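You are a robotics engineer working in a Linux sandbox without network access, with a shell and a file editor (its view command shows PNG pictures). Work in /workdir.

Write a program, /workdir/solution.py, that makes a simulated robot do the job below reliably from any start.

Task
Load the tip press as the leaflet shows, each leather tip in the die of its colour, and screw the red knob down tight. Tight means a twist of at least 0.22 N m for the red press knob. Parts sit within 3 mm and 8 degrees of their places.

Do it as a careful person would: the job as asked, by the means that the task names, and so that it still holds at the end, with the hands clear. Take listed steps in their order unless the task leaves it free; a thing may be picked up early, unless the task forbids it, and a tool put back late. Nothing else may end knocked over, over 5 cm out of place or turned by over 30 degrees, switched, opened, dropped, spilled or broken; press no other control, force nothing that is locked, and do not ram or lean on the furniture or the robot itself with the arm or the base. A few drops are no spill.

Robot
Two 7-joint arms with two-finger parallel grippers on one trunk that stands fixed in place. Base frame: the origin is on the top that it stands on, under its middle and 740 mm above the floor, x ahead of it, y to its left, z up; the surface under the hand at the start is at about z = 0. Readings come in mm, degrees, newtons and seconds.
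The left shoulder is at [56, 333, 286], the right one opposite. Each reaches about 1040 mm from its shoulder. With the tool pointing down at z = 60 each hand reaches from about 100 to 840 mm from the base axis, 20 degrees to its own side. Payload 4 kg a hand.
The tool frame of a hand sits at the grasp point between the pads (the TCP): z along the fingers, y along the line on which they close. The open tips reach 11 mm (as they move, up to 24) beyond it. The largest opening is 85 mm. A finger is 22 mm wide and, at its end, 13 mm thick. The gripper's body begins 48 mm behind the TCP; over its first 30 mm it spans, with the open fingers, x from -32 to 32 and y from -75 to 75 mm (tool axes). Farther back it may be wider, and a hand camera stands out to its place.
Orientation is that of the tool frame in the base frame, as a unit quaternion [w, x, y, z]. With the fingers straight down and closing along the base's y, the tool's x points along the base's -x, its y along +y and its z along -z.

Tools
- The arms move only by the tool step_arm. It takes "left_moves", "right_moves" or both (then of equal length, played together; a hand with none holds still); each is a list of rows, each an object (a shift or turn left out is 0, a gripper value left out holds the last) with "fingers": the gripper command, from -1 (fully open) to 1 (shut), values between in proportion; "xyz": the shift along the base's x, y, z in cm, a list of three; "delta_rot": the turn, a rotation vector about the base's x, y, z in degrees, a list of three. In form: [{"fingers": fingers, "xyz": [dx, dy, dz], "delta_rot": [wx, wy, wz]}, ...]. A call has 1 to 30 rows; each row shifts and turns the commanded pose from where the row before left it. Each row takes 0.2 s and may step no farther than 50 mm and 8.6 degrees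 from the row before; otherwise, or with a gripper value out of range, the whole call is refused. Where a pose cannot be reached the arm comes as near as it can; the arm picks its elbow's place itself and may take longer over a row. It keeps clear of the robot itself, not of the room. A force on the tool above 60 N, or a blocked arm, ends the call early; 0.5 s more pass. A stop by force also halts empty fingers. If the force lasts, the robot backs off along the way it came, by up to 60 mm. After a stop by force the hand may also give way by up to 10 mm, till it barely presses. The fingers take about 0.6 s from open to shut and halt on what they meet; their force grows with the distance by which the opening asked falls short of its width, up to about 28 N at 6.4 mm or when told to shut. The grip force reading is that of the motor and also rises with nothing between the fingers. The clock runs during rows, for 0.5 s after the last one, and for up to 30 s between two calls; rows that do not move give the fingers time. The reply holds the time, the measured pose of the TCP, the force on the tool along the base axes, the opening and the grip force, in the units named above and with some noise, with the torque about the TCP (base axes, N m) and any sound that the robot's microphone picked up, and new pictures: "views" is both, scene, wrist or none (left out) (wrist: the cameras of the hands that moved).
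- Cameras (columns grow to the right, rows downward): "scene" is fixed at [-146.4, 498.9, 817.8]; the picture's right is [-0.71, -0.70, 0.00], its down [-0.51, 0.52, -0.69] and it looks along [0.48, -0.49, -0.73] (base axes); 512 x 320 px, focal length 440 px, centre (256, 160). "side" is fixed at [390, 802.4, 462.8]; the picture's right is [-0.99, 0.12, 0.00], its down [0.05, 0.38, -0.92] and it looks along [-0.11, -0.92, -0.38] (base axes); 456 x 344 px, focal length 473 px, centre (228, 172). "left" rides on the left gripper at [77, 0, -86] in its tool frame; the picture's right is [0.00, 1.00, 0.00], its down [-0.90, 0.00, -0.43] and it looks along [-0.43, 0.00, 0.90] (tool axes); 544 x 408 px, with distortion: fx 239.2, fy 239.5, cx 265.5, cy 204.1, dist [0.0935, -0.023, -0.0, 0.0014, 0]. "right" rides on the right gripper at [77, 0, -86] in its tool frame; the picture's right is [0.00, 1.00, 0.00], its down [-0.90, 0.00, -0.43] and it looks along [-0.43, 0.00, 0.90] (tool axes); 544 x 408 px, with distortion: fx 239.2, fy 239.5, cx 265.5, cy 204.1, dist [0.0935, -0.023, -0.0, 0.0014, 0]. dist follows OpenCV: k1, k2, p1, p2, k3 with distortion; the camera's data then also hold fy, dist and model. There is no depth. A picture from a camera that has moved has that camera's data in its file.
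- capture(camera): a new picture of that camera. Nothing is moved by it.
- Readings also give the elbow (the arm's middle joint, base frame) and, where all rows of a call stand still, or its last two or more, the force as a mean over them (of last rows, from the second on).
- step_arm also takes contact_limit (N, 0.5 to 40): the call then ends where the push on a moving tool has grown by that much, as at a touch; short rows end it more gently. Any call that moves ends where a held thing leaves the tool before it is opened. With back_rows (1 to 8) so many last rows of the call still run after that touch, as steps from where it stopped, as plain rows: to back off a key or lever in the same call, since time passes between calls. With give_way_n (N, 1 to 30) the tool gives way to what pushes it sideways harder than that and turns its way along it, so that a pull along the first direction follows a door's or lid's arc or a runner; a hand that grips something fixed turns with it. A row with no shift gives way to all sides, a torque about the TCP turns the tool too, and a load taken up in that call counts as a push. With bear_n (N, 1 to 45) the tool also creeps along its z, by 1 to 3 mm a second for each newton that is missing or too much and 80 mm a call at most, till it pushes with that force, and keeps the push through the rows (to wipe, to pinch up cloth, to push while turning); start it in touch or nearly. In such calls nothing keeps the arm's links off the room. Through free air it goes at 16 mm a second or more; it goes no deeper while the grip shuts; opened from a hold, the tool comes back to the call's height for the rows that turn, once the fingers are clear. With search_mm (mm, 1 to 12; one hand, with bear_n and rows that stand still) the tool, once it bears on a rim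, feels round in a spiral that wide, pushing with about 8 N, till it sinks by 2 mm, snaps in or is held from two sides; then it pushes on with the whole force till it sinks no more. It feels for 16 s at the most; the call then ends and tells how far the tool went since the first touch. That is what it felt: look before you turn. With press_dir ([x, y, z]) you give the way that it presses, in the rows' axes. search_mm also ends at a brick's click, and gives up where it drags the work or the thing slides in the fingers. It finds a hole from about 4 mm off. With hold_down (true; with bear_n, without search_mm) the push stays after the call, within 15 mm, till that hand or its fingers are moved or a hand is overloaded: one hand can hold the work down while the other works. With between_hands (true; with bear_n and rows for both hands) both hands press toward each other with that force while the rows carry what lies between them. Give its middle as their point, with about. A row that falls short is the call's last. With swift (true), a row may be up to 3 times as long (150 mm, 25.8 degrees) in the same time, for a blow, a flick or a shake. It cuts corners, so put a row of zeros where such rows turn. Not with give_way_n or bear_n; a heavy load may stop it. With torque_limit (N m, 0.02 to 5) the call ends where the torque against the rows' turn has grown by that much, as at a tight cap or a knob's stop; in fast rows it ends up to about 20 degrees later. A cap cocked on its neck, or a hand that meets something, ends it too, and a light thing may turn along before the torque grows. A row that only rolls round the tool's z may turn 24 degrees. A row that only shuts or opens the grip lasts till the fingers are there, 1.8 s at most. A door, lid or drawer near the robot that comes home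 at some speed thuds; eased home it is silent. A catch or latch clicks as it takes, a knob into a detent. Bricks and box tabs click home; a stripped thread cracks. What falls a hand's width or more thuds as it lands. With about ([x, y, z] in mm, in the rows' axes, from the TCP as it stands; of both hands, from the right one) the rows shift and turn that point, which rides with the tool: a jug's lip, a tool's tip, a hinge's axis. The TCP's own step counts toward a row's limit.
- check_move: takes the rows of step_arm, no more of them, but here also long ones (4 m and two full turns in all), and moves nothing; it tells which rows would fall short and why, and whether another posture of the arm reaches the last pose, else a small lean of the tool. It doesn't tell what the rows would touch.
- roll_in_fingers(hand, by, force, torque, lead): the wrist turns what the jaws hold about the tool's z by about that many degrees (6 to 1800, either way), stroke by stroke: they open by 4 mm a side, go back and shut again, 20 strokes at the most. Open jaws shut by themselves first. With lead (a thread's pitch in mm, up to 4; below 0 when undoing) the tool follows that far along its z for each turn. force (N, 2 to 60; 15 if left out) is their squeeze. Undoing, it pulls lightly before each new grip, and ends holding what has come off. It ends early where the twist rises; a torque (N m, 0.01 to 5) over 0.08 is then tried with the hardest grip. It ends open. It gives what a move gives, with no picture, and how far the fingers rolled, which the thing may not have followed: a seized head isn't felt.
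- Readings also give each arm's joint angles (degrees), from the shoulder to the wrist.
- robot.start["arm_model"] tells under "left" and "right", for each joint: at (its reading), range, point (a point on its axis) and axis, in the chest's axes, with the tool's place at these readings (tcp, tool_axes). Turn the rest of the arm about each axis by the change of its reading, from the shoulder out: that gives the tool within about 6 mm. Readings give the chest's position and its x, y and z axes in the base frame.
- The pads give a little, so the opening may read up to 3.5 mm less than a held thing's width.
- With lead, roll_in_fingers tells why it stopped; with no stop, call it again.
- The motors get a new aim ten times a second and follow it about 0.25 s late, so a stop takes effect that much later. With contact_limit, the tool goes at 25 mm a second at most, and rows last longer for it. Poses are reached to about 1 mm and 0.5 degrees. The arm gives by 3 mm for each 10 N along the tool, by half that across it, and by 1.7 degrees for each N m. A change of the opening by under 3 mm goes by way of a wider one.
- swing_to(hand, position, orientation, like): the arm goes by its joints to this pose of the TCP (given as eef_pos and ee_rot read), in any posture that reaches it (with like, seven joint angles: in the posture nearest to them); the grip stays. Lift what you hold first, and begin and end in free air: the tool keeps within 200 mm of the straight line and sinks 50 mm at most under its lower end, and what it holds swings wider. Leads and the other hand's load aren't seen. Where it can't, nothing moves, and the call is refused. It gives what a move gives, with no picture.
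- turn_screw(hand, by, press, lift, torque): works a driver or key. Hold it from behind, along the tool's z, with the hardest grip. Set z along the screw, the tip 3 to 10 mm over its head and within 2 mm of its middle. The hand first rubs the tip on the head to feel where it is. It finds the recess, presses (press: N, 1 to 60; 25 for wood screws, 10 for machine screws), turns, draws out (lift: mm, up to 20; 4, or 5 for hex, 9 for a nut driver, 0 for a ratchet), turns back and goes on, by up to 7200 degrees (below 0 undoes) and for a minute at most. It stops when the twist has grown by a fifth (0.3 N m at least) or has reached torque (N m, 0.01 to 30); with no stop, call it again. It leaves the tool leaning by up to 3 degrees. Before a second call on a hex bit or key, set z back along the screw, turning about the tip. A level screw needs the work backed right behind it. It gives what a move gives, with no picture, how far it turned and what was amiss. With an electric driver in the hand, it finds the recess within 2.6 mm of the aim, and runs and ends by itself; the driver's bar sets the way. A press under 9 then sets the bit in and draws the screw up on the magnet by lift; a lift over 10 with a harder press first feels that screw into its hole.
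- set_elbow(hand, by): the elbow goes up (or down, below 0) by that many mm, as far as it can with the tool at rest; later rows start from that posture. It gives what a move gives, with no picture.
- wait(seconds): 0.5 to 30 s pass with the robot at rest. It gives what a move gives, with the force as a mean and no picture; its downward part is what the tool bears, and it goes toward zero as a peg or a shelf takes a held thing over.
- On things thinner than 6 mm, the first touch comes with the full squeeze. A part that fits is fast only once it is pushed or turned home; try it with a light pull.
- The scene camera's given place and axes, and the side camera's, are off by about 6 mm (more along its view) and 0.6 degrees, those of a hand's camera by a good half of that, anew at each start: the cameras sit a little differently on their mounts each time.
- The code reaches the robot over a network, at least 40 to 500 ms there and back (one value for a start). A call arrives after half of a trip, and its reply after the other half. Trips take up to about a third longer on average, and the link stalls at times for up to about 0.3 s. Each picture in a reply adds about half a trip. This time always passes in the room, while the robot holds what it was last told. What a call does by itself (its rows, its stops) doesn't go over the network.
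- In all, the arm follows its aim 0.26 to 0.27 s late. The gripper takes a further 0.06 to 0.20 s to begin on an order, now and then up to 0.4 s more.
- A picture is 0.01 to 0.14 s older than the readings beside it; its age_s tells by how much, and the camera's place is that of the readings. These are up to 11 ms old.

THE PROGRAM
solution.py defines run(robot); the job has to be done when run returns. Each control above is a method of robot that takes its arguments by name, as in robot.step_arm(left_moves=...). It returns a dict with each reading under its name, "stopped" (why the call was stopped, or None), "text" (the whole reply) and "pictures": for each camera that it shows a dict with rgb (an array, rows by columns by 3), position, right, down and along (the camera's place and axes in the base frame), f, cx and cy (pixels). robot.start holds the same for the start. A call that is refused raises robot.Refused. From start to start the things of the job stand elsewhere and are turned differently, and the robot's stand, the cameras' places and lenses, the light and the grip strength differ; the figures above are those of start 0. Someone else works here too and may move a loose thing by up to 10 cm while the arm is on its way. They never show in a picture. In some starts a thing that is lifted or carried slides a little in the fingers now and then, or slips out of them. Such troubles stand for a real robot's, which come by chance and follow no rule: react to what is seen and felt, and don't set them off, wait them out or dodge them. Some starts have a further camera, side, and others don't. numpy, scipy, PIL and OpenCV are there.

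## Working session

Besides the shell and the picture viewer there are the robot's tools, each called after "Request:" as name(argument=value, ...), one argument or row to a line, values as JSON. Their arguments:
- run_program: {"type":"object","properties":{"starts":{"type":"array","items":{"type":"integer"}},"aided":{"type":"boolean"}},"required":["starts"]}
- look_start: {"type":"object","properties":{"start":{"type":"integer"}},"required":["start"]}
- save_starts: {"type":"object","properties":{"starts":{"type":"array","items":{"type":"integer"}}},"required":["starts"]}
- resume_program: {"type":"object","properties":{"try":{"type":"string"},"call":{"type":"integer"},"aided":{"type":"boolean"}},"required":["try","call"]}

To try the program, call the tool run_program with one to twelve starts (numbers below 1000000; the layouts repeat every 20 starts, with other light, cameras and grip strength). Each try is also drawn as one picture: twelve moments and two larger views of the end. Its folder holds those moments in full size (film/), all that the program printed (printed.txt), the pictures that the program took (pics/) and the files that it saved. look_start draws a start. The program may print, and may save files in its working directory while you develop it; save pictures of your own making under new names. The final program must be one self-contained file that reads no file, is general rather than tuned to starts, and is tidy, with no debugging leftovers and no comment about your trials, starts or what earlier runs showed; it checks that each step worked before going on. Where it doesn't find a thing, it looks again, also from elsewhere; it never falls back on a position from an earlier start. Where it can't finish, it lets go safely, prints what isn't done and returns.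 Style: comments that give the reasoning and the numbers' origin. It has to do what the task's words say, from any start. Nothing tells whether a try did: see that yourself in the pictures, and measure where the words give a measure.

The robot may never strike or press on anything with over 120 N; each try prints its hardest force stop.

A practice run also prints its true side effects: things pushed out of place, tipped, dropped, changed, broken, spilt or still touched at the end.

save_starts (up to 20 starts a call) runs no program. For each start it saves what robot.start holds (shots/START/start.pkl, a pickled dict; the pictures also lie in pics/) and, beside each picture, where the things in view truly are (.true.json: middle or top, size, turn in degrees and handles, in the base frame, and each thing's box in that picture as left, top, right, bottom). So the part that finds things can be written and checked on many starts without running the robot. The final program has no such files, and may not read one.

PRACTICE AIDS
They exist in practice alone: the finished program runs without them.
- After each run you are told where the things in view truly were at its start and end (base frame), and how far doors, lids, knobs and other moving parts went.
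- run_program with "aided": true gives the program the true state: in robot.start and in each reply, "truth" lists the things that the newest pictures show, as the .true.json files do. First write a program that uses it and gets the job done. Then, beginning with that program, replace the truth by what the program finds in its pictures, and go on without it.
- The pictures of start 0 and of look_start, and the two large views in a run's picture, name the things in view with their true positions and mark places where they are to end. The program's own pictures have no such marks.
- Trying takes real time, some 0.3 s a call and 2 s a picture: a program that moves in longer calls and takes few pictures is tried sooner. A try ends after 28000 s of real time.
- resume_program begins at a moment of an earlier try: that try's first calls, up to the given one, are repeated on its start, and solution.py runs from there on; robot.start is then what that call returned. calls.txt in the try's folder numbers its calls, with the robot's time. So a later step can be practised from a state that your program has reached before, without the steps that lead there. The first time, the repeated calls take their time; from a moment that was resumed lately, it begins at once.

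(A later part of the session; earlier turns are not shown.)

```bash
cd /workdir; cat src/20_view* src/30_find*
```

```text
# ---------------------------------------------------------------------------------------------
# Pictures, and fitting shapes to them
# ---------------------------------------------------------------------------------------------

CAMERA_PLACE = np.array([77.0, 0.0, -86.0])  # in the tool frame; for planning, as pictures bring their own


class Mount:
    """What is learnt about one hand camera."""

    def __init__(self):
        self.error = np.zeros(6)  # how far it sits off its given place: shift and turn in its own axes
        self.grey = self.wood = np.zeros(3)  # how paper and the table look to it

    def balance(self, views):
        """In views of the whole table, the coolest twentieth is paper or steel, the warmest third wood."""
        colours = np.concatenate([view.colours[view.free > 0][::7] for view in views]) * [0, 1, 1]
        warmth = colours.sum(1)
        self.grey = np.median(colours[warmth <= np.percentile(warmth, 5)], 0)
        self.wood = np.median(colours[warmth >= np.percentile(warmth, 65)], 0) - self.grey


def sample(image, pixels):
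    """The image's values at pixel positions (an array of any shape, with u and v last)."""
    flat = pixels.reshape(-1, 2).astype(np.float32)
    padded = np.resize(flat, (len(flat) // 1024 + 1, 1024, 2))
    values = cv2.remap(image, padded, None, cv2.INTER_LINEAR, borderMode=cv2.BORDER_REPLICATE)
    return values.reshape((-1,) + image.shape[2:])[:len(flat)].reshape(pixels.shape[:-1] + image.shape[2:])


class View:
    """One picture of a hand camera."""

    def __init__(self, picture, mount, tool_place, tool_axes, opening):
        self.picture, self.mount, self.tool_axes = picture, mount, tool_axes
        self.given_place = np.array(picture["position"], float)
        self.given_axes = Rotation.from_matrix(np.c_[picture["right"], picture["down"], picture["along"]]).as_matrix()
        self.focal = np.array([picture["f"], picture.get("fy", picture["f"])])
        self.correct()
        rgb = picture["rgb"].astype(np.float32)
        # For edges: brightness and two colour differences, as shares of the typical brightness.
        # Colour counts more, because shadows and wood grain show mostly in brightness.
        mix = np.float32([[1 / 3, 1 / 3, 1 / 3], [1.2, -1.2, 0], [0.5, 0.5, -1]])
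        self.tones = rgb @ mix.T / max(40.0, float(np.median(rgb[:len(rgb) // 2])))
        # For colours: ln G, ln R/G and ln G/B; the last two hardly depend on the light's strength.
        self.colours = np.log(rgb + 8) @ np.float32([[0, 1, 0], [1, -1, 0], [0, 1, -1]]).T
        # 1 where the picture shows the room, 0 on its border and on the camera's own gripper.
        self.free = np.pad(np.ones(np.subtract(rgb.shape[:2], 6), np.float32), 3)
        for piece in gripper_pieces(opening):
            self.blank(piece @ tool_axes.T + tool_place)
        self.free = cv2.erode(self.free, np.ones((5, 5), np.uint8))

    def blank(self, points):
        """Leave out what lies behind a convex cloud of points."""
        cv2.fillConvexPoly(self.free, cv2.convexHull(np.round(self.project(points)).astype(np.int32)), 0)

    def correct(self):
        """Take up what is known by now about the camera's mount."""
        self.eye = self.given_place + self.given_axes @ self.mount.error[:3]
        self.axes = self.given_axes @ turn(self.mount.error[3:])

    def project(self, points):
        local = (points - self.eye) @ self.axes
        depth = np.maximum(local[..., 2], 1.0)
        # The lens formula holds only a little beyond the picture's corners (radius 1.35).
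        radius = np.hypot(local[..., 0], local[..., 1]) / depth
        x, y = (local[..., i] / depth / np.maximum(1, radius / 1.7) for i in (0, 1))
        k1, k2, p1, p2, k3 = self.picture.get("dist", np.zeros(5))
        r2 = x * x + y * y
        gain = 1 + r2 * (k1 + r2 * (k2 + r2 * k3))
        bent = np.stack([x * gain + 2 * p1 * x * y + p2 * (r2 + 2 * x * x),
                         y * gain + p1 * (r2 + 2 * y * y) + 2 * p2 * x * y], -1)
        return bent * self.focal + [self.picture["cx"], self.picture["cy"]]

    def shows(self, points, things=(), margin=-0.25):
        shown = sample(self.free, self.project(points)) > 0.99
        for thing in things:
            shown[shown] = ~thing.hides(points[shown], self.eye, margin)
        return shown

    def colours_at(self, points):
        return sample(self.colours, self.project(points)) - self.mount.grey


CLEAR_EDGE = 0.10  # a step in tone across 1.5 px; wood grain stays under about 0.04


def match_edges(thing, view, others, reach):
    """Look across each visible edge of the thing, `reach` pixels each way, for the picture's edge.

    Gives the edge points, their normals in the picture, how far along these the picture's edge
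    lies, how clear it is (0 to 1) and how many pixels of edge each point stands for."""
    points, steps = thing.edges(view.eye)
    shown = view.shows(points, [thing, *others])
    points, steps = points[shown], steps[shown]
    pixels = view.project(points)
    along = view.project(points + steps / 2) - view.project(points - steps / 2)
    tangents = unit(along)
    normals = tangents[:, ::-1] * [-1, 1]
    shifts = np.arange(-reach - 1.5, reach + 1.51, 0.25)
    across = pixels[:, None] + normals[:, None] * shifts[:, None]
    profile = sum(sample(view.tones, across + k * tangents[:, None]) for k in (-1, 0, 1)) / 3
    step, shifts = length(profile[:, 6:] - profile[:, :-6]), shifts[3:-3]
    # Beyond a clear step, more contrast counts little: a faint edge close by should win over a
    # strong one farther off.
    best = np.argmax(np.sqrt(step) * np.exp(-0.5 * (shifts / reach) ** 2), 1)
    nearby = np.abs(shifts - shifts[best][:, None]) <= 1.25
    peak = np.max(step * nearby, 1, initial=0)
    weights = np.maximum(step - 0.7 * peak[:, None], 0) * nearby + 1e-9
    offsets = weights @ shifts / weights.sum(1)
    clear = np.clip((peak / CLEAR_EDGE - 0.3) / 0.7, 0, 1)
    return points, normals, offsets, clear, length(along)


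def fit(things, views, slacks, reaches=(4, 3, 2, 1.5), others=(), frame=np.eye(3), calibrate=False):
    """Move the things till their edges lie on the pictures' edges (robust Gauss-Newton steps).

    A slack says how far a thing may plausibly shift and turn along the frame's axes. With
    calibrate, the cameras' mounts are fitted too. Each thing is then rated, see rate()."""
    mounts = list(dict.fromkeys(view.mount for view in views)) if calibrate else []
    # The mounts are said to be off by about 3 mm, more along their view, and 0.35 degrees.
    stiffness = 1 / np.concatenate([*slacks, *[[4, 4, 7, 0.5, 0.5, 0.5]] * len(mounts)]) ** 2
    moved = np.concatenate([np.zeros(6 * len(things)), *(mount.error for mount in mounts)])
    for reach in reaches:
        rows, offsets, weights = [], [], []
        for (i, thing), view in itertools.product(enumerate(things), views):
            rest = [other for other in (*things, *others) if other is not thing]
            points, normals, offset, clear, span = match_edges(thing, view, rest, reach)
            local = (points - view.eye) @ view.axes
            # Pixels along the normal for each mm that a point moves, in the camera's axes.
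            slope = np.c_[normals, -np.sum(normals * local[:, :2], 1) / local[:, 2]] * view.focal[0] / local[:, 2:]
            pull = slope @ view.axes.T
            row = np.zeros((len(points), len(moved)))
            row[:, 6 * i:6 * i + 6] = np.c_[pull @ frame, np.radians(np.cross(points - thing.middle, pull)) @ frame]
            if calibrate:
                j = 6 * (len(things) + mounts.index(view.mount))
                row[:, j:j + 6] = -np.c_[slope, np.radians(np.cross(local, slope))]
            rows.append(row)
            offsets.append(offset)
            weights.append(clear * np.minimum(span / 2, 1))
        rows, offsets, weights = np.vstack(rows), np.concatenate(offsets), np.concatenate(weights)
        step = np.zeros(len(moved))
        for _ in range(4):
            weighted = rows.T * weights / (1 + ((offsets - rows @ step) / (reach / 3)) ** 2)
            step = np.linalg.solve(weighted @ rows + np.diag(stiffness), weighted @ offsets - stiffness * moved)
        moved += step
        for thing, change in zip(things, step.reshape(-1, 6)):
            middle = thing.middle + frame @ change[:3]
            thing.axes = turn(frame @ change[3:]) @ thing.axes
            thing.place = middle - thing.axes @ thing.shape.middle
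        for mount, change in zip(mounts, step.reshape(-1, 6)[len(things):]):
            mount.error += change
        for view in views if calibrate else ():
            view.correct()
    for thing in things:
        rate(thing, views, [other for other in (*things, *others) if other is not thing], reaches[-1])


def rate(thing, views, others, reach=1.5):
    """Set seen (pixels of the thing's edges in view), support (the share of them that the pictures
    bear out) and evidence (pixels borne out, less the third that clutter would give as well)."""
    hits = seen = 0.0
    for view in views:
        _, _, offsets, clear, span = match_edges(thing, view, others, reach)
        hits += np.sum(span * clear * np.exp(-2 * (offsets / reach) ** 2))
        seen += np.sum(span)
    thing.seen, thing.support, thing.evidence = seen, hits / max(seen, 20), hits - seen / 3


# ---------------------------------------------------------------------------------------------
# Finding things: colour in a top-down map proposes places, the edge fit decides
# ---------------------------------------------------------------------------------------------

TABLE = ((290, 0), (390, 560))  # the middle and half the size of the area that the arms can reach


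def table_grid(step, around=TABLE[0], half=TABLE[1]):
    xs, ys = (np.arange(mid - span, mid + span, step, dtype=float) for mid, span in zip(around, half))
    return np.stack([*np.meshgrid(xs, ys, indexing="ij"), np.zeros((len(xs), len(ys)))], -1)


def shown_on(grid, view, things, margin):
    return view.shows(grid.reshape(-1, 3), things, margin).reshape(grid.shape[:2])


def wood_map(grid, views, things):
    """Redness and yellowness on the grid, and where any view shows it.

    Each camera is scaled so that paper and steel read 0 and the table's wood about 0.9; the pale
    board then reads about 0.4 in redness and 0.6 in yellowness, whatever the colour cast."""
    total, count = np.zeros(grid.shape[:2] + (2,)), np.zeros(grid.shape[:2])
    for view in views:
        shown = shown_on(grid, view, things, 4)
        total[shown] += view.colours_at(grid[shown])[:, 1:] / np.maximum(view.mount.wood[1:], 0.1)
        count += shown
    mean = total / np.maximum(count, 1)[..., None]
    return mean[..., 0], mean[..., 1], count > 0


def stencil_matches(feature, grid, inside, around, yaws, count):
    """The best places and turns for a patch that is low in the feature, with a high rim around."""
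    step = grid[1, 0, 0] - grid[0, 0, 0]
    found = []
    for yaw in yaws:
        n = int(length(around.corners[:, :2]).max() / step) + 1
        points = table_grid(step, (step / 2, step / 2), [(n + 0.5) * step] * 2) @ turn(yaw * UP)
        patch = inside.distance(points) < 0
        rim = (around.distance(points) < 0) & ~patch
        score = cv2.filter2D(feature.astype(np.float32), -1, np.float32(rim / rim.sum() - patch / patch.sum()),
                             borderType=cv2.BORDER_CONSTANT)
        found += [(score[cell], grid[cell], yaw) for cell in peaks(score, int(30 / step), count)]
    best = []
    for _, place, yaw in sorted(found, key=lambda match: -match[0]):
        if len(best) < count and all(length(place - other) > 30 for other, _ in best):
            best.append((place * [1, 1, 0], yaw))
    return best


def peaks(score, radius, count, least=-np.inf):
    tops = (score >= cv2.dilate(score, np.ones((2 * radius + 1,) * 2, np.uint8))) & (score > least)
    cells = np.argwhere(tops)
    return [tuple(cell) for cell in cells[np.argsort(-score[tops])[:count]]]


def rectangle(x, y, x_from=None):
    return Block((-x if x_from is None else x_from, -y, -1), (x, y, 1))


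def best_views(point, views, things, count):
    """The nearest views that show a point."""
    showing = [view for view in views if view.shows(point[None], things)[0]]
    return sorted(showing, key=lambda view: length(view.eye - point))[:count]


def best_fit(guesses, views, slack, others, reaches=(5, 3.5, 2.5, 1.5)):
    for guess in guesses:
        fit([guess], views, [slack], reaches, others)
    return max(guesses, key=lambda guess: guess.evidence)


def colours_of(points, views, things):
    return np.vstack([view.colours_at(points[view.shows(points, things)]) for view in views])


def colour_name(colours):
    """Red, blue, black or brown, whichever most of the colours look like."""
    _, red, yellow = np.median(colours, 0) if len(colours) else np.zeros(3)
    # Black reads about (0.04, 0.01), blue (-0.34, -0.26), brown (0.33, 0.39) and red (0.7, 0.05).
    if red - yellow > 0.25 and red > 0.3:
        return "red"
    if red + yellow < -0.25:
        return "blue"
    return "black" if red + yellow < 0.35 else "brown"


def part_name(part, views, others):
    """What the part is called, or None if its colour does not go with its shape."""
    colours = colours_of(part.middle + 0.6 * (part.world(part.shape.points) - part.middle), views, others)
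    around = colours_of(part.middle + heading(np.arange(0, 360, 10.0)) * (part.shape.size + 12), views, others)
    if not len(colours) or not len(around):
        return None
    colour = colour_name(colours)
    if part.shape is TIP:
        # Black leather is half as bright as the wood around it or less; print on paper is not.
        pale = colour == "black" and np.percentile(colours[:, 0], 70) > np.percentile(around[:, 0], 60) - 0.25
        return f"{colour} tip" if colour in TIP_COLOURS and not pale else None
    if part.shape is KNOB:
        return "knob" if colour == "red" else None
    if colour in ("red", "blue"):
        return None
    # Steel mirrors what is around it. Brass glares in part, but the rest is yellower than 0.3,
    # while the board's paper label stays near 0.2.
    return "plate" if part.shape is PLATE else "plunger" if np.percentile(colours[:, 2], 85) > 0.27 else None


FLAT = [20, 20, 0.1, 0.05, 0.05, 10]  # the slack of a thing that can only slide on the table
LOOSE = [10, 10, 4, 6, 6, 20]  # and of one that may lean on an edge
WIDE = (10, 8, 6, 5, 4, 4)  # pixels to search while the cameras' mounts may still be unknown
SUPPORTED = 0.45  # true fits have 0.55 to 0.9 of their edges borne out, false ones mostly under 0.4
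EVIDENT = 35.0  # a tip in two views has 50 px of evidence or more, a fleck of shadow rarely 30
TIP_COLOURS = ("blue", "brown", "black")


class Seat:
    """Where a part belongs, in the base's frame; the mouth that leads there is at a given height,
    and the fingers can take the part `depth` into it."""

    def __init__(self, name, shape, place, mouth, depth):
        self.name, self.shape, self.place, self.depth = name, shape, place, depth
        self.mouth = place * [1, 1, 0] + mouth * UP

    def part(self, base):
        return Thing(self.shape, base.world(self.place), base.axes, self.name)


class Scene:
    """What is known of the things on the table."""

    def __init__(self):
        self.stand = Thing(STAND, [0, 0, 0])
        self.leaflet = self.board = self.base = None
        self.loose = []  # parts that lie about
        self.filled = []  # seats that have their part

    def fixtures(self):
        return [thing for thing in (self.stand, self.leaflet, self.board, self.base) if thing]

    def fitted(self):
        return [seat.part(self.base) for seat in self.filled]

    def things(self, but=None):
        return [thing for thing in (*self.fixtures(), *self.loose, *self.fitted()) if thing is not but]

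    def ground(self, points, with_press=True):
        """The height of what a part would rest on at these places, and which thing that is."""
        height, kind = np.zeros(points.shape[:-1]), np.zeros(points.shape[:-1], int)
        press = [self.base, *(part for part in self.fitted() if part.shape is PLATE)] if with_press else []
        for i, thing in enumerate([self.board, *press], 1):
            if thing:
                slab = thing.shape.pieces[0]
                top = (thing.world(slab.high * UP) - points * [1, 1, 0]) @ thing.axis / thing.axis[2]
                over = slab.distance(thing.local(points * [1, 1, 0] + (top[..., None] - 0.1) * UP)) < 0
                height, kind = np.where(over, top, height), np.where(over, i, kind)
        return height, kind

    def resting(self, shape, place, tilt, yaw):
        """The shape with its middle over the place, tilted toward the yaw, let down on the ground."""
        thing = Thing.around(shape, place * [1, 1, 0], turn(yaw * UP) @ turn(tilt * Y))
        thing.place[2] += self.ground(place, shape is not BASE)[0] - thing.world(shape.points)[:, 2].min()
        return thing

    def find_fixtures(self, views):
        """Find the leaflet, the board and the base; what is not found keeps its last known pose."""
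        grid = table_grid(3.0) + 8 * UP
        _, yellow, shown = wood_map(grid, views, [self.stand])
        matches = stencil_matches(np.clip((yellow - 0.35) / 0.2, -1, 1) * shown, grid, rectangle(24, 210, 0),
                                  rectangle(24, 240, -21), range(-60, 61, 3), 2)
        guesses = [Thing(LEAFLET, place + LEAFLET_FOOT * UP, turn(yaw * UP) @ turn(LEAFLET_LEAN * Y))
                   for place, yaw in matches]
        self.leaflet = self.trusted(best_fit(guesses, views, FLAT, [self.stand], WIDE), "leaflet") or self.leaflet

        others = [thing for thing in (self.stand, self.leaflet) if thing]
        red, yellow, shown = wood_map(grid, views, others)
        wood = np.clip((yellow - 0.35) / 0.2, -1, 1) * shown
        matches = stencil_matches(np.clip((red - 0.6) / 0.2, -1, 1) * (wood > 0), grid, rectangle(200, 95),
                                  rectangle(221, 116), range(0, 180, 3), 2)
        guesses = [Thing(BOARD, place, turn(yaw * UP)) for place, yaw in matches]
        self.board = self.trusted(best_fit(guesses, views, FLAT, others, WIDE), "board") or self.board

        # Only the dies tell the base from itself turned by half a turn, so both are tried.
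        matches = stencil_matches(wood, grid, rectangle(70, 52), rectangle(85, 67), range(0, 180, 5), 2)
        guesses = [self.resting(BASE, place, 0, yaw + flip) for place, yaw in matches for flip in (0, 180)]
        self.base = self.trusted(best_fit(guesses, views, LOOSE, others, WIDE), "base") or self.base

    @staticmethod
    def trusted(thing, name):
        thing.name = name
        return thing if thing.support > SUPPORTED else None

    def seats(self, views):
        """The seats in the leaflet's order, with the dies' colours as the views show them."""
        rims = [self.base.world(die + DIE_TOP * UP + 10 * heading(np.arange(0, 360, 15.0))) for die in DIES]
        colours = [colour_name(colours_of(rim, views, [self.base])) for rim in rims]
        if sorted(colours) != sorted(TIP_COLOURS):
            raise Setback(f"the dies look {', '.join(colours)}")
        # The parts stack up from the base's top. A tip goes 4 mm into its die before the fingers meet
        # the rim, a plunger 6 mm; the knob slides 6.5 mm down the stud before its thread begins.
        heights = BASE_TOP + np.cumsum([0, TIP.height, PLUNGER.height, PLATE.height])
        return [*(Seat(f"{colour} tip", TIP, die + heights[0] * UP, DIE_TOP, 4.0)
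                  for colour, die in zip(colours, DIES)),
                *(Seat("plunger", PLUNGER, die + heights[1] * UP, DIE_TOP, 6.0) for die in DIES),
                Seat("plate", PLATE, heights[2] * UP, STUD_TOP, STUD_TOP - heights[2]),
                Seat("knob", KNOB, heights[3] * UP, STUD_TOP, 6.5)]

    def oddness(self, grid, views, things):
        """How far the colour 4 mm over the ground stands out from the ground's own, nearby.

        A point inside a part looks odd from every side; glare, shadows' edges and things at other
        heights do not, so the lower quartile over the views is taken."""
        height, kind = self.ground(grid)
        grid = grid + (height[..., None] + 4) * UP
        step = grid[1, 0, 0] - grid[0, 0, 0]
        maps = []
        for view in views:
            shown = shown_on(grid, view, [thing for thing in things if thing is not self.board], 1.5)
            colours = np.zeros(grid.shape, np.float32)
            colours[shown] = view.colours_at(grid[shown]) * [0.3, 1, 1]
            odd = np.full(shown.shape, np.inf, np.float32)
            for ground in np.unique(kind[shown]):
                weight = np.float32(shown & (kind == ground))
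                for _ in range(2):
                    share = cv2.blur(weight, (int(50 / step),) * 2)
                    apart = length(colours - cv2.blur(colours * weight[..., None], (int(50 / step),) * 2)
                                   / (share[..., None] + 1e-6))
                    weight = np.float32(shown & (kind == ground)) / (1 + (apart / 0.06) ** 2)
                near = cv2.dilate(np.uint8(kind == ground), np.ones((int(10 / step) | 1,) * 2, np.uint8)) > 0
                odd = np.where(near, np.minimum(odd, apart), odd)
            maps.append(np.where(shown, np.minimum(odd, 0.3), np.inf))
        maps = np.sort(maps, 0)
        count = np.isfinite(maps).sum(0)
        odd = np.take_along_axis(maps, (count // 4)[None], 0)[0]
        return cv2.GaussianBlur(np.float32(np.where(count > 0, odd, 0)), (0, 0), 3.5 / step), grid

    def guesses(self, shape, place):
        """The ways that a part can rest on level ground: upright, overturned and on its side."""
        # A plunger's head lifts that end by 8 degrees; a knob's corners repeat every 45 degrees.
        tilts = {TIP: [(0, [0]), (90, range(0, 180, 30))],
                 PLUNGER: [(0, [0]), (180, [0]), (82, range(0, 360, 20))],
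                 KNOB: [(0, [0, 15, 30]), (180, [0, 15, 30]), (90, range(0, 360, 45))],
                 PLATE: [(0, [0]), (180, [0])]}[shape]
        guesses = [self.resting(shape, place, tilt, yaw) for tilt, yaws in tilts for yaw in yaws]
        # Next to an edge, it may be on either side of it.
        steps = self.ground(place + 9 * heading(np.arange(0, 360, 45.0)))[0] - self.ground(place)[0]
        step = steps[np.argmax(np.abs(steps))]
        return guesses + [Thing(shape, guess.place + step * UP, guess.axes) for guess in guesses if abs(step) > 3]

    def identify(self, shapes, place, views, others):
        """The part of these shapes that best explains the pictures at a place, if any does."""
        views = best_views(place, views, others, 4)
        if not views:
            return None
        others = [thing for thing in others if thing.distance(place) < 120 and thing is not self.board]
        # The place is good to about 7 mm, so that is how far the search for edges reaches at first.
        reach = np.clip(7 * views[0].focal[0] / length(views[0].eye - place), 5, 9)
        reaches = (reach, 0.7 * reach, 3, 1.5)
        guesses = [guess for shape in shapes for guess in self.guesses(shape, place)]
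        part = best_fit(guesses, views, FLAT, others, reaches)
        if part.evidence < EVIDENT / 3:
            return None
        # A fit can catch on a shadow's edge, so the best and the upright guess start again from all round.
        starts = dict.fromkeys([part, next(guess for guess in guesses if guess.shape is shapes[-1])])
        guesses = [Thing(start.shape, start.place + 4.5 * heading(yaw), start.axes)
                   for start in starts for yaw in range(0, 360, 60)]
        part = best_fit([part, *guesses], views, FLAT, others, (4, 3, 2, 1.5))
        # It may also lean on an edge, but has to fit clearly better so: shadows feign tilts.
        tilt = {PLATE: 10, KNOB: 25}.get(part.shape)
        leaning = [part.copy()] + [self.resting(part.shape, place, tilt, yaw) for yaw in range(0, 360, 50) if tilt]
        leaning = best_fit(leaning, views, LOOSE, others, (*reaches[:3], 2, 1.5, 1.5))
        rim = part.middle + heading(np.arange(0, 360, 30.0)) * (part.shape.size + 3)
        uneven = self.ground(rim)[1].any() and np.ptp(self.ground(rim)[0]) > 0.5
        points = leaning.world(leaning.shape.points)
        sunk = np.percentile(self.ground(points)[0] - points[:, 2], 90) > 2
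        if leaning.support > part.support + (0.05 if uneven else 0.2) and not sunk:
            part = leaning
        part.name = part_name(part, views, others)
        return part if part.name and part.support > SUPPORTED and part.evidence > EVIDENT else None

    def find_plate(self, views, area, known):
        """The plate is a grey disc on wood."""
        grid = table_grid(3.0, *area) + 10 * UP
        _, yellow, shown = wood_map(grid, views, [thing for thing in known if thing is not self.board])
        matches = stencil_matches(np.clip((yellow - 0.35) / 0.2, -1, 1) * shown, grid,
                                  Tube(39, -1, 1), rectangle(48, 48), [0], 3)
        found = [self.identify([PLATE], place + 25 * UP, views, known) for place, _ in matches]
        return sorted(filter(None, found), key=lambda part: -part.evidence)[:1]

    def odd_spots(self, views, area, known):
        """The middles of compact odd patches, the most striking first; the ground's edges give streaks."""
        odd, grid = self.oddness(table_grid(2.0, *area), views, known)
        across = np.round(13 * heading(np.arange(0, 180, 15))[:, :2]).astype(int)  # 26 mm: past any small part's rim
        streak = np.max([np.minimum(np.roll(odd, cells, (0, 1)), np.roll(odd, -cells, (0, 1))) for cells in across], 0)
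        spots = []
        for cell in peaks(odd - streak, 5, 24, least=0.06):  # the faintest part, a brown tip, has 0.09
            patches = cv2.connectedComponents(np.uint8((odd > 0.55 * odd[cell]) & (length(grid - grid[cell]) < 32)))[1]
            patch = grid[patches == patches[cell]]
            spots += [patch.mean(0)] + [grid[cell]] * int(length(patch.mean(0) - grid[cell]) > 8)
        return spots

    def has_room(self, part, things):
        return all(thing.distance(part.middle) > 2 for thing in things if thing is not self.board)

    def find_parts(self, views, area=TABLE):
        """Bring what is known of the loose parts in an area up to date."""
        fixed = [*self.fixtures(), *self.fitted()]

        def inside(place, margin):
            return np.all(np.abs(place[:2] - area[0]) < np.subtract(area[1], margin))

        old = [part for part in self.loose if inside(part.middle, part.shape.size + 10)]
        outside = [part for part in self.loose if part not in old]
        found = []
        if not any(part.shape is PLATE and inside(part.middle, -50) for part in outside):
            found = self.find_plate(views, area, fixed + outside)
        for place in self.odd_spots(views, area, fixed + outside + found):
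            known = fixed + outside + found
            if inside(place, 10) and all(part.distance(place) > 8 for part in outside + found):
                red = colour_name(colours_of(place[None], views, fixed)) == "red"
                part = self.identify([KNOB] if red else [TIP, PLUNGER], place, views, known)
                if part and self.has_room(part, known):
                    found.append(part)
        self.loose = found + outside
        # A part known before is forgotten only where the views show well that it is gone.
        for part in old:
            rate(part, views, fixed + found, 2.5)
            if (all(new.distance(part.middle) > 6 for new in found) and self.has_room(part, fixed)
                    and (part.seen < 60 or part.support > 0.35)):
                self.loose.append(part)
```

```bash
cd /workdir; cat src/40_arm* src/50_plan* src/55_grasp*
```

```text
# ---------------------------------------------------------------------------------------------
# The arms
# ---------------------------------------------------------------------------------------------


def tool_axes(yaw, lean=0.0):
    """Fingers down, leant about the line on which they close, and turned about the vertical.

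    The camera is on the side opposite heading(yaw); a lean above 0 takes the wrist away from it."""
    return turn(np.multiply.outer(yaw, UP)) @ turn(np.multiply.outer(lean, Y)) @ np.diag([-1.0, 1.0, -1.0])


def between(start, end, step):
    """Poses (places, axes) along the straight way between two poses, the start left out."""
    shift, twist = end[0] - start[0], turn_vector(end[1] @ start[1].T)
    n = int(max(length(shift) / step, length(twist) / 8)) + 1  # a row may turn by 8.6 degrees
    shares = np.arange(1, n + 1)[:, None] / n
    return start[0] + shares * shift, turn(shares * twist) @ start[1]


class Kinematics:
    """The robot's model of one arm, for many postures (rows of joint angles) at once."""

    def __init__(self, model, chest):
        self.at, self.range = np.array(model["at"]), np.array(model["range"])
        self.axes, self.points = unit(np.array(model["axis"])), np.array(model["point"]) + chest
        self.tcp = np.array(model["tcp"]) + chest
        self.tool = Rotation.from_matrix(np.transpose(model["tool_axes"])).as_matrix()

    def forward(self, joints):
        """The tool's places and axes, and a point on and the direction of each joint's axis."""
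        spin, shift = np.tile(np.eye(3), (len(joints), 1, 1)), np.zeros((len(joints), 3))
        points, axes = np.empty((2, len(joints), 7, 3))
        for j in range(7):
            points[:, j], axes[:, j] = spin @ self.points[j] + shift, spin @ self.axes[j]
            spin = spin @ turn(np.outer(joints[:, j] - self.at[j], self.axes[j]))
            shift = points[:, j] - spin @ self.points[j]
        return spin @ self.tcp + shift, spin @ self.tool, points, axes

    def solve(self, places, axes, seed=None):
        """Postures for the poses, near the seed or else with the elbow up, and how many degrees
        each stays clear of the joints' limits and of a straight wrist (negative: out of reach)."""
        joints = np.tile([0.0, 30, 0, 95, 0, 55, 0] if seed is None else seed, (len(places), 1))
        if seed is None:
            wrist = places - 310 * axes[:, :, 2] - self.points[1]
            joints[:, 0] = np.degrees(np.arctan2(wrist[:, 1], wrist[:, 0])) * self.axes[0, 2]
            left = self.forward(joints)[1].swapaxes(1, 2) @ axes
            roll = np.arctan2(left[:, 1, 0] - left[:, 0, 1], left[:, 0, 0] + left[:, 1, 1])
            joints[:, 6] = np.degrees(roll) * (self.axes[6] @ self.tool[:, 2])
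        for step in range(14):
            now, now_axes, points, joint_axes = self.forward(joints)
            # 5 mm off counts as much as a degree off.
            error = np.c_[(places - now) / 5, turn_vector(axes @ now_axes.swapaxes(1, 2))]
            slopes = np.concatenate([np.radians(np.cross(joint_axes, now[:, None] - points)) / 5, joint_axes], 2)
            pull = joints * [0, 0, -0.5, 0, -0.1, 0, 0] * (seed is None and step < 10)
            rest = error - np.einsum("nj,njk->nk", pull, slopes)
            damped = slopes.swapaxes(1, 2) @ slopes + 1e-3 * np.eye(6)
            change = pull + (slopes @ np.linalg.solve(damped, rest[..., None]))[..., 0]
            joints = joints + change / np.maximum(1, np.abs(change).max(1, keepdims=True) / 30)
        if seed is None:
            joints[:, 6] = (joints[:, 6] + 180) % 360 - 180
        # The last joint gets 6 degrees in reserve: at its limit the robot swings the elbow out.
        # The elbow gets 16: a straighter arm has only a few mm of reach left.
        room = (np.minimum(joints - self.range[:, 0] - [0, 0, 0, 16, 0, 0, 0], self.range[:, 1] - joints)
                - [0, 0, 0, 0, 0, 0, 6])
        return joints, np.where(length(error) < 0.3, np.minimum(room.min(1), joints[:, 5] - 8), -99)


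class Arm:
    """One arm with its gripper and camera. Both arms share the robot's latest readings."""

    def __init__(self, robot, side, readings):
        self.robot, self.side, self.readings = robot, side, readings
        self.sign = 1 if side == "left" else -1
        self.kinematics = Kinematics(robot.start["arm_model"][side], np.array(robot.start["chest position"]))
        self.mount = Mount()
        # Its rest is out to its own side and higher than the leaflet, where the other arm never comes.
        self.rest_pose = np.array([380.0, self.sign * 560, 340]), tool_axes(self.sign * 90.0)
        self.held = None  # the part in the fingers, as a Thing in the tool frame
        self.held_width = 0.0

    def read(self, name):
        return np.array(self.readings[f"{self.side}_{name}"], float)

    @property
    def place(self):
        return self.read("eef_pos")

    @property
    def axes(self):
        return Rotation.from_quat(np.roll(self.read("ee_rot"), -1)).as_matrix()

    @property
    def opening(self):
        return float(self.read("gripper_width"))

    def call(self, control, **arguments):
        """Use one of the robot's controls; gives why it was stopped, or None."""
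        try:
            reply = getattr(self.robot, control)(**arguments)
        except self.robot.Refused as refusal:
            raise Setback(f"the robot refused {control}: {refusal}") from None
        self.readings.update(reply)
        return reply["stopped"]

    def rows(self, rows, **options):
        return self.call("step_arm", **{f"{self.side}_moves": rows}, **options)

    def steps(self, places, axes):
        """The rows that lead from the measured pose through these poses."""
        shifts = np.diff(np.vstack([self.place, places]), axis=0) / 10
        twists = turn_vector(axes @ np.concatenate([[self.axes], axes[:-1]]).swapaxes(1, 2))
        return [{"xyz": shift.tolist(), "delta_rot": twist.tolist()} for shift, twist in zip(shifts, twists)]

    def can_follow(self, places, axes):
        """Ask the robot, which knows its joints and its other arm better, about 30 of the poses."""
        some = np.unique(np.linspace(0, len(places) - 1, 30).round().astype(int))
        try:
            reply = self.robot.check_move(**{f"{self.side}_moves": self.steps(places[some], axes[some])})
        except self.robot.Refused:
            return False
        return "fall short" not in reply["text"]

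    def follow(self, places, axes, **options):
        """Go through the poses and come to rest; gives why it stopped early, if it did."""
        rows = self.steps(places, axes) + [{"xyz": [0, 0, 0]}]
        for first in range(0, len(rows), 30):
            stopped = self.rows(rows[first:first + 30], **options)
            if stopped or length(self.place - places[:first + 30][-1]) > 8:
                return stopped or "it fell short"
        return None

    def line(self, place, axes, step=20.0, **options):
        return self.follow(*between((self.place, self.axes), (place, axes), step), **options)

    def settle(self, place, axes, within=0.5, **options):
        """Work off the last millimetre, which the joints' friction leaves."""
        for _ in range(4):
            there = length(place - self.place) < within and length(turn_vector(axes @ self.axes.T)) < 0.5
            if there or self.line(place, axes, 1.5, **options):
                return

    def swing(self, place, axes):
        """Go by the joints, so as to arrive with the elbow up."""
        joints, _ = self.kinematics.solve(place[None], axes[None])
        self.call("swing_to", hand=self.side, position=place.tolist(), like=joints[0].tolist(),
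                  orientation=np.roll(Rotation.from_matrix(axes).as_quat(), 1).tolist())

    def untwist(self):
        """If the wrist has bent over backward or the elbow is far out, begin afresh from the rest."""
        joints = self.read("joint angles")
        if joints[5] < 0 or abs(joints[2]) > 70:
            self.line(self.place + max(0, self.rest_pose[0][2] - self.place[2]) * UP, self.axes)
            self.swing(*self.rest_pose)

    def raise_elbow(self):
        """Rows let the elbow drift sideways; the plans count on it being up (third joint near 0)."""
        if abs(self.read("joint angles")[2]) > 30:
            self.call("set_elbow", hand=self.side, by=200)

    def grip(self, opening):
        self.rows([{"fingers": float(np.clip(1 - opening / 42.5, -1, 1))}])

    def look(self):
        picture = self.robot.capture(camera=self.side)["pictures"][self.side]
        return View(picture, self.mount, self.place, self.axes, self.opening)

    def has_part(self):
        """The pads give by up to 3.5 mm, and the knob is 3 mm wider over its corners."""
        return -4 < self.opening - self.held_width < 4

    def holding(self):
        """The held part in the base frame."""
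        return Thing(self.held.shape, self.place + self.axes @ self.held.place,
                     self.axes @ self.held.axes, self.held.name)


# ---------------------------------------------------------------------------------------------
# Planning: where a hand can go and look from
# ---------------------------------------------------------------------------------------------

ROOMY = 30.0  # more clearance than this is not worth computing


def clearance(things, places, axes, opening, held=None):
    """For each tool pose, the least gap between the hand and the table or any of the things."""
    pieces = [*gripper_pieces(opening), HAND_BACK] + ([held.world(held.shape.points[::3])] if held else [])
    # The pads' size is given; the links and the back of the hand are known only to a few mm.
    doubts = np.repeat([0, 1.5, 3, 0, 1.5, 3, 3, 5, 0][:len(pieces)], [len(piece) for piece in pieces])
    points = np.float32(np.vstack(pieces)) @ np.float32(axes).swapaxes(1, 2) + np.float32(places)[:, None]
    gaps = np.minimum((points[..., 2] - doubts).min(1), ROOMY)
    for thing in things:
        corners = thing.world(thing.shape.bounds)
        near = np.all((points > corners.min(0) - ROOMY) & (points < corners.max(0) + ROOMY), -1)
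        pose, point = np.nonzero(near)
        np.minimum.at(gaps, pose, thing.distance(points[near]) - doubts[point] - 3 * (thing.shape is LEAFLET))
    return gaps


class Planner:
    """Rates tool poses against the scene and the arms' reach, and takes a hand from pose to pose."""

    def __init__(self, scene):
        self.scene = scene
        self.failed = []  # (arm, place, axes) that turned out not to work, to be avoided

    def costs(self, arm, places, axes, opening, least_gap, way_in=None):
        """How awkward each pose is (inf: impossible). way_in is the shift from each pose to where
        the hand comes from in a straight line; that stretch has to be free as well."""
        joints, room = arm.kinematics.solve(places, axes)
        shares = (0,) if way_in is None else (0, 0.2, 0.55, 1)
        gaps = np.full((len(shares), len(places)), ROOMY)
        for gap, share in zip(gaps, shares):
            ok = np.flatnonzero((room > 0.5) & (gaps.min(0) >= least_gap))
            if len(ok):
                moved = (places + share * way_in if share else places)[ok]
                gap[ok] = clearance(self.scene.things(), moved, axes[ok], opening)
                if share == 1:
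                    further, further_room = arm.kinematics.solve(moved, axes[ok])
                    room[ok] = np.where(np.abs(further - joints[ok]).max(1) < 45,
                                        np.minimum(room[ok], further_room), -99)
        cost = (np.abs(joints - arm.read("joint angles")).max(1) / 200 + 2 * np.maximum(0, 1 - room / 8)
                + 1.5 * (np.maximum(0, 1 - (gaps[:2] - least_gap) / 6) ** 2).sum(0)
                + np.maximum(0, -arm.sign * places[:, 1] - 100) / 100)
        for other, place, turned in self.failed:
            alike = length(turn_vector(axes @ turned.T)) < 35
            cost += (1.5 + 2 * alike) * (length(places - place) < 80) * (other is arm)
        return np.where((room > 0.5) & (gaps.min(0) >= least_gap), cost, np.inf)

    def routes(self, arm, place, axes):
        """Ways to a pose, lowest first: straight up, across and straight down.

        The way across is a straight line in the joints' angles, which keeps them within limits
        and goes round the shoulder; on a detour the arm is drawn in or stretched out halfway.
        In a corner or at arm's length, the way up or down may have to be nearer the open table."""
        start, middle = (arm.place, arm.axes), arm.rest_pose[0] * [1, 0.25, 1]
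        for retreats, detour, level in itertools.product(((0, 0), (60, 0), (0, 80), (60, 80)),
                                                         (0, 30, -30), (0, 120, 170, 230, 300)):
            feet = [end + retreat * unit((middle - end) * [1, 1, 0])
                    for end, retreat in zip((start[0], place), retreats)]
            ends = [foot + max(0, level - foot[2]) * UP for foot in feet]
            first, room_first = arm.kinematics.solve(ends[0][None], start[1][None], arm.read("joint angles"))
            last, room_last = arm.kinematics.solve(ends[1][None], axes[None])
            if room_first < -20 or room_last < 0:
                continue
            shares = np.linspace(0, 1, 200)[:, None]
            bulge = np.sin(np.pi * shares) * detour * [0, -0.6, 0, 1, 0, -0.4, 0]
            places, turns, _, _ = arm.kinematics.forward(first + shares * (last - first) + bulge)
            places += (1 - shares) * (ends[0] - places[0]) + shares * (ends[1] - places[-1])
            # Keep a pose for about every 20 mm or 7 degrees.
            strides = np.maximum(length(np.diff(places, axis=0)) / 20,
                                 length(turn_vector(turns[1:] @ turns[:-1].swapaxes(1, 2))) / 6)
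            keep = np.r_[np.diff(np.floor(np.cumsum(strides))) > 0, True]
            rise = [start, (feet[0], start[1]), (ends[0], start[1])]
            fall = [(ends[1], turns[-1]), (ends[1], axes), (feet[1], axes), (place, axes)]
            legs = [*(between(a, b, 20) for a, b in zip(rise, rise[1:])), (places[1:][keep], turns[1:][keep]),
                    *(between(a, b, 20) for a, b in zip(fall, fall[1:]))]
            yield np.vstack([leg[0] for leg in legs]), np.vstack([leg[1] for leg in legs])

    def travel(self, arm, place, axes):
        """Take the hand, and what it holds, to a pose in free air."""
        arm.untwist()
        things = self.scene.things()
        at_ends = clearance(things, np.array([arm.place, place]), np.array([arm.axes, axes]), arm.opening, arm.held)
        for places, turns in self.routes(arm, place, axes):
            # 15 mm all the way, but for the stretch that leads out of or into a narrow place.
            needed = np.minimum.reduce([np.full(len(places), 15.0),
                                        at_ends[0] - 1 + length((places - arm.place)[:, :2]) / 4,
                                        at_ends[1] - 1 + length((places - place)[:, :2]) / 4])
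            if (np.all(clearance(things, places, turns, arm.opening, arm.held) >= needed)
                    and arm.can_follow(places, turns)):
                problem = arm.follow(places, turns)
                if not problem:
                    return arm.raise_elbow()
                break
        else:
            problem = "no way there is free"
        self.failed.append((arm, place, axes))
        raise Setback(f"the {arm.side} hand did not get to {np.round(place)}: {problem}")

    def viewpoint(self, arms, target, distance, leans=(0, -15, 15), earlier=(), but=None):
        """An arm and a pose from which the target shows between the open fingers, about that far
        from the camera and, if possible, from a direction 40 degrees off the earlier views'."""
        yaw, lean, far = (a.ravel() for a in np.meshgrid(np.arange(0.0, 360, 20), leans, [0, 50, 110]))
        axes = tool_axes(yaw, lean)
        rays = axes @ turn(-27 * Y) @ UP
        eyes = target - rays * (distance + far)[:, None]
        places = eyes - axes @ CAMERA_PLACE
        cost = far / 50 + np.abs(lean - leans[0]) / 20
        for view in earlier:
            cost += 4 * np.maximum(0, 1 - angle_between(rays, target - view.eye) / 40)
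            cost += 2 * np.maximum(0, 1 - angle_between(axes[:, :, 1], view.tool_axes[:, 1]) / 60)
        for thing in self.scene.things(but):
            if thing.distance(target) < 150 and thing.distance(target) > 2:
                cost += [5 * thing.hides(target[None], eye, min(8, thing.distance(target) - 1))[0] for eye in eyes]
        costs = np.array([cost + self.costs(arm, places, axes, 85, 18) for arm in arms])
        which, best = np.unravel_index(np.argmin(costs), costs.shape)
        if not np.isfinite(costs[which, best]):
            raise Setback(f"no hand can look at {np.round(target)}")
        return arms[which], places[best], axes[best]


# ---------------------------------------------------------------------------------------------
# Planning: how to grip a part and where to let it go
# ---------------------------------------------------------------------------------------------

APPROACH = 45.0  # the hand stops this far short of a part or a mouth to look
SPARE = 14.0  # the fingers open this much wider than the part on the way in, and half of it to let go
FLOOR = 3.0  # they stay this far off the ground
YAWS = np.arange(0.0, 360, 15)
# Where on the pad the middle of a grip may lie: across it (the pad is 22 mm wide) and back from its end.
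ACROSS, BACK = (a.ravel() for a in np.meshgrid(np.arange(-10.0, 11), np.arange(-2.5, 10)))
# The best spot may be blocked by a neighbour, so each of these zones of the pad gets its chance.
ZONES = [across & back for across in (ACROSS < -6, abs(ACROSS) <= 6, ACROSS > 6) for back in (BACK < 1, BACK > 1)]


class Pinch:
    """A way to grip a shape: by the wall between two heights, or else by its two ends.

    To go to its seat, the fingers have to stay `clear` above the part's underside."""

    def __init__(self, width, low, high, clear=None, ends=False):
        self.width, self.middle, self.clear = width, (low + high) / 2 * UP, clear
        if ends:
            self.touch = 4 * heading(np.arange(0, 360, 40.0))
            self.turns = np.concatenate([turn(np.outer(YAWS, UP)) @ turn(side * X) for side in (90, -90)])
        else:
            self.touch = np.outer(np.linspace(low, high, 17), UP) - self.middle
            self.turns = tool_axes(*(a.ravel() for a in np.meshgrid(YAWS, YAWS)))

    def fingers_over(self, shape, turns, down):
        """How far the finger tips stay above the part's lowest point, for each turn of the tool (in
        the part's frame) and each spot on the pad; down is given in the tool frame."""
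        down = np.broadcast_to(down, (len(turns), 3))
        lowest = ((shape.points - self.middle) @ turns @ down[..., None]).max(1)
        corner = np.abs(down[:, :2]) @ [11, (self.width + SPARE) / 2 + 13]
        return lowest - (corner[:, None] - ACROSS * down[:, :1] + BACK * down[:, 2:])

    def looseness(self, turns):
        """A cost for how little of the part lies between the pads, for each turn and spot."""
        touch = (self.touch @ turns)[:, None]
        share = np.mean((np.abs(touch[..., 0] + ACROSS[:, None]) <= 11) & (touch[..., 2] <= BACK[:, None]), -1)
        return np.where(share > 0.4, 3 * (1 - share) + (ACROSS / 7) ** 2 + np.abs(BACK - 7) / 30, np.inf)


# A tip's 8 mm are shared out: the pads ride off it with under 3 mm, and over 2 mm must go into the die.
PINCHES = {TIP: [Pinch(14, 0, 8, clear=3.4), Pinch(8, 0, 8, ends=True)],
           PLUNGER: [Pinch(19, 17.5, 28, clear=12), Pinch(14, 0, 9), Pinch(28, 0, 28, ends=True)],
           PLATE: [Pinch(25.6, 6.7, 20, clear=9.5), Pinch(78, 0, 6.7)],
           KNOB: [Pinch(38, 9, 21, clear=7)]}


class Grasp:
    """An arm, the part as it is to lie in the tool frame, its width between the fingers, their
    opening on the way in, and the lean for setting it aside."""

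    def __init__(self, arm, held, width, opening, lean):
        self.arm, self.held, self.width, self.opening, self.lean = arm, held, width, opening, lean
        self.cost = np.inf

    def pose(self, part):
        axes = part.axes @ self.held.axes.T
        return part.place - axes @ self.held.place, axes


def seat_pose(base, seat, held, yaw, offset):
    """The tool pose (or poses, for many yaws) that holds the part upright on the base, with its
    underside that far from the seat's mouth (in the base's frame)."""
    closing = unit(Y - held.axis[1] * held.axis)
    axes = base.axes @ turn(np.multiply.outer(yaw, UP)) @ np.array([np.cross(closing, held.axis), closing, held.axis])
    return base.world(seat.mouth + offset) - axes @ held.place, axes


def tilt_cost(shape, tilt):
    """How bad it is to let a part go at this tilt: it rights itself while its middle is well over its
    foot, lies down gently near 90 degrees, stays overturned near 180, and topples in between."""
    tilt = np.minimum(tilt, 180 - tilt) if shape is TIP else tilt  # both faces of a tip are alike
    steady = min(48, 0.8 * np.degrees(np.arctan2(shape.pieces[0].outer, shape.middle[2])))
    return np.interp(tilt, [0, steady, steady + 10, 70, 80, 100, 110, 170, 180], [0, 3.5, 12, 12, 9, 9, 12, 16, 14])


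class GraspPlanner(Planner):
    def seat_costs(self, arm, seat, held, width):
        """How awkward it is to seat the held part, for each of the YAWS."""
        base = self.scene.base
        places, axes = seat_pose(base, seat, held, YAWS, (FLOOR - seat.depth) * UP)
        cost = self.costs(arm, places, axes, min(85, width + SPARE / 2), 2.0, (APPROACH + seat.depth) * base.axis)
        if seat.mouth[:2].any():  # the stud should not hide the die from the camera
            stud = Thing(Shape(9, Tube(12, DIE_TOP + 10, STUD_TOP)), base.place, base.axes)
            mouth = base.world(seat.mouth)
            cost += [2 * stud.hides(mouth[None], eye)[0] for eye in places + axes @ CAMERA_PLACE]
        return cost

    def grips(self, part, pinch, to_seat):
        """The grips of one kind with the tool at most 55 degrees off the vertical, each with the
        best spots on the pad and lean for letting go, as (cost, held part, lean)."""
        turns = pinch.turns[(part.axes @ pinch.turns)[:, 2, 2] < -np.cos(np.radians(55))]
        upright = turns[:, 2]  # the part's axis in the tool frame
        cost = pinch.looseness(turns)
        cost[pinch.fingers_over(part.shape, turns, -(part.axes @ turns)[:, 2]) < FLOOR] = np.inf
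        if part.shape is KNOB:  # by two flats rather than by two corners
            cost += np.sin(4 * np.arctan2(turns[:, :1, 1], turns[:, 1:2, 1])) ** 2
        leans = np.arange(-45.0, 46, 15)
        if to_seat:
            cost[pinch.fingers_over(part.shape, turns, -upright) < pinch.clear] = np.inf
            costs = (cost + angle_between(upright, -UP)[:, None] / 12)[:, None]
        else:
            costs = np.stack([cost + tilt_cost(part.shape, angle_between(upright, -down))[:, None] + abs(lean) / 60
                              + np.maximum(0, FLOOR - pinch.fingers_over(part.shape, turns, down)) / 3
                              for lean, down in zip(leans, -tool_axes(0 * leans, leans)[:, 2])], 1)
        grips = []
        for (turned, cost), zone in itertools.product(zip(turns, costs), ZONES):
            lean, spot = np.unravel_index(np.argmin(np.where(zone, cost, np.inf)), cost.shape)
            middle = np.array([ACROSS[spot], 0, finger_reach(pinch.width) - BACK[spot]])
            if zone[spot] and np.isfinite(cost[lean, spot]):
                grips.append((cost[lean, spot], Thing(part.shape, middle - pinch.middle @ turned, turned.T, part.name),
                              leans[lean]))
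        return grips

    def grasp(self, arms, part, seat=None, snug=False):
        """The best grasp that takes the part to the seat or, with none, sets it aside more upright.

        A snug one makes do with margins no larger than the errors, for a part that is hemmed in."""
        spare, gap = (6.0, 0.5) if snug else (SPARE, 2.0)
        best, least = None, np.inf
        for pinch in PINCHES[part.shape][:1 if seat else None]:
            grips = sorted(self.grips(part, pinch, seat), key=lambda grip: grip[0])
            opening = min(85, pinch.width + spare)
            seating = {}
            for first, arm in itertools.product(range(0, len(grips), 24), arms):
                # A pose near the ground adds 1 at the least, so later grips cannot do better.
                if grips[first][0] + 1 > least:
                    break
                costs, helds, leans = zip(*grips[first:first + 24])
                grasps = [Grasp(arm, held, pinch.width, opening, lean) for held, lean in zip(helds, leans)]
                places, axes = map(np.array, zip(*(grasp.pose(part) for grasp in grasps)))
                # The fingers reach farther as they shut.
                places += axes[:, :, 2] * (finger_reach(pinch.width) - finger_reach(opening))
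                costs = np.add(costs, self.costs(arm, places, axes, opening, gap, APPROACH * UP))
                for grasp, cost, eye in zip(grasps, costs, places + APPROACH * UP + axes @ CAMERA_PLACE):
                    if cost < least:  # the trunk's bracket should not hide the part from the last look
                        cost += 2 * self.scene.stand.hides(part.middle[None], eye, 6)[0]
                    if seat and cost < least:
                        key = (arm, *np.round([*grasp.held.axis, *grasp.held.place], 1))
                        if key not in seating:
                            seating[key] = self.seat_costs(arm, seat, grasp.held, pinch.width).min()
                        cost += seating[key] / 2
                    if cost < least:
                        best, least, grasp.cost = grasp, cost, cost
        return best

    def free_pose(self, arms, arm, lean):
        """A pose that sets the held part on level ground, where either hand can take it again."""
        spots = table_grid(30.0, (285, 0), (165, 300)).reshape(-1, 3)
        around = spots[:, None] + 45 * heading(np.arange(0, 360, 30.0))
        height = self.scene.ground(around)[0]
        spots[:, 2] = height[:, 0]
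        room = np.min([thing.distance(spots) - 40 * (thing.shape in (LEAFLET, STAND))
                       for thing in self.scene.things(self.scene.board)], 0)
        from_shoulder = np.minimum(*(length(spots[:, :2] - [56, side * 333]) for side in (1, -1)))
        cost = (np.maximum(0, 80 - room) / 8 + 3 * (np.ptp(height, axis=1) > 0.5)
                + np.maximum(0, 290 - from_shoulder) / 20
                + length(spots - arm.place) / 300)
        best = np.argsort(cost)[:12]
        axes = np.tile(tool_axes(YAWS, lean + 0 * YAWS), (len(best), 1, 1))
        part, pads = arm.held.world(arm.held.shape.points), gripper_pieces(arm.opening)[0]
        lift = max(-(part @ axes[0, 2]).min(), FLOOR - (pads @ axes[0, 2]).min())
        places = np.repeat(spots[best], len(YAWS), 0) - (axes @ arm.held.middle) * [1, 1, 0] + lift * UP
        costs = np.repeat(cost[best], len(YAWS)) + self.costs(arm, places, axes,
                                                              min(85, arm.opening + SPARE), 2.0, APPROACH * UP)
        tops = axes @ arm.held.axis
        if 45 < angle_between(tops[0], UP) < 150:
            # It will lie on its side. To stand it up, a hand must then lean over its top end.
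            yaws = np.degrees(np.arctan2(tops[:, 1], tops[:, 0]))
            over = np.repeat(spots[best], len(YAWS), 0) + 25 * heading(yaws) + 35 * UP
            costs += np.min([self.costs(hand, over, tool_axes(yaws + flip, lean + 0 * yaws), 35, 2.0, APPROACH * UP)
                             for hand in arms for flip, lean in ((0, 45), (180, -45))], 0).clip(0, 9)
        if not np.isfinite(costs.min()):
            raise Setback(f"there is no room to set the {arm.held.name} down")
        return places[np.argmin(costs)], axes[np.argmin(costs)]
```

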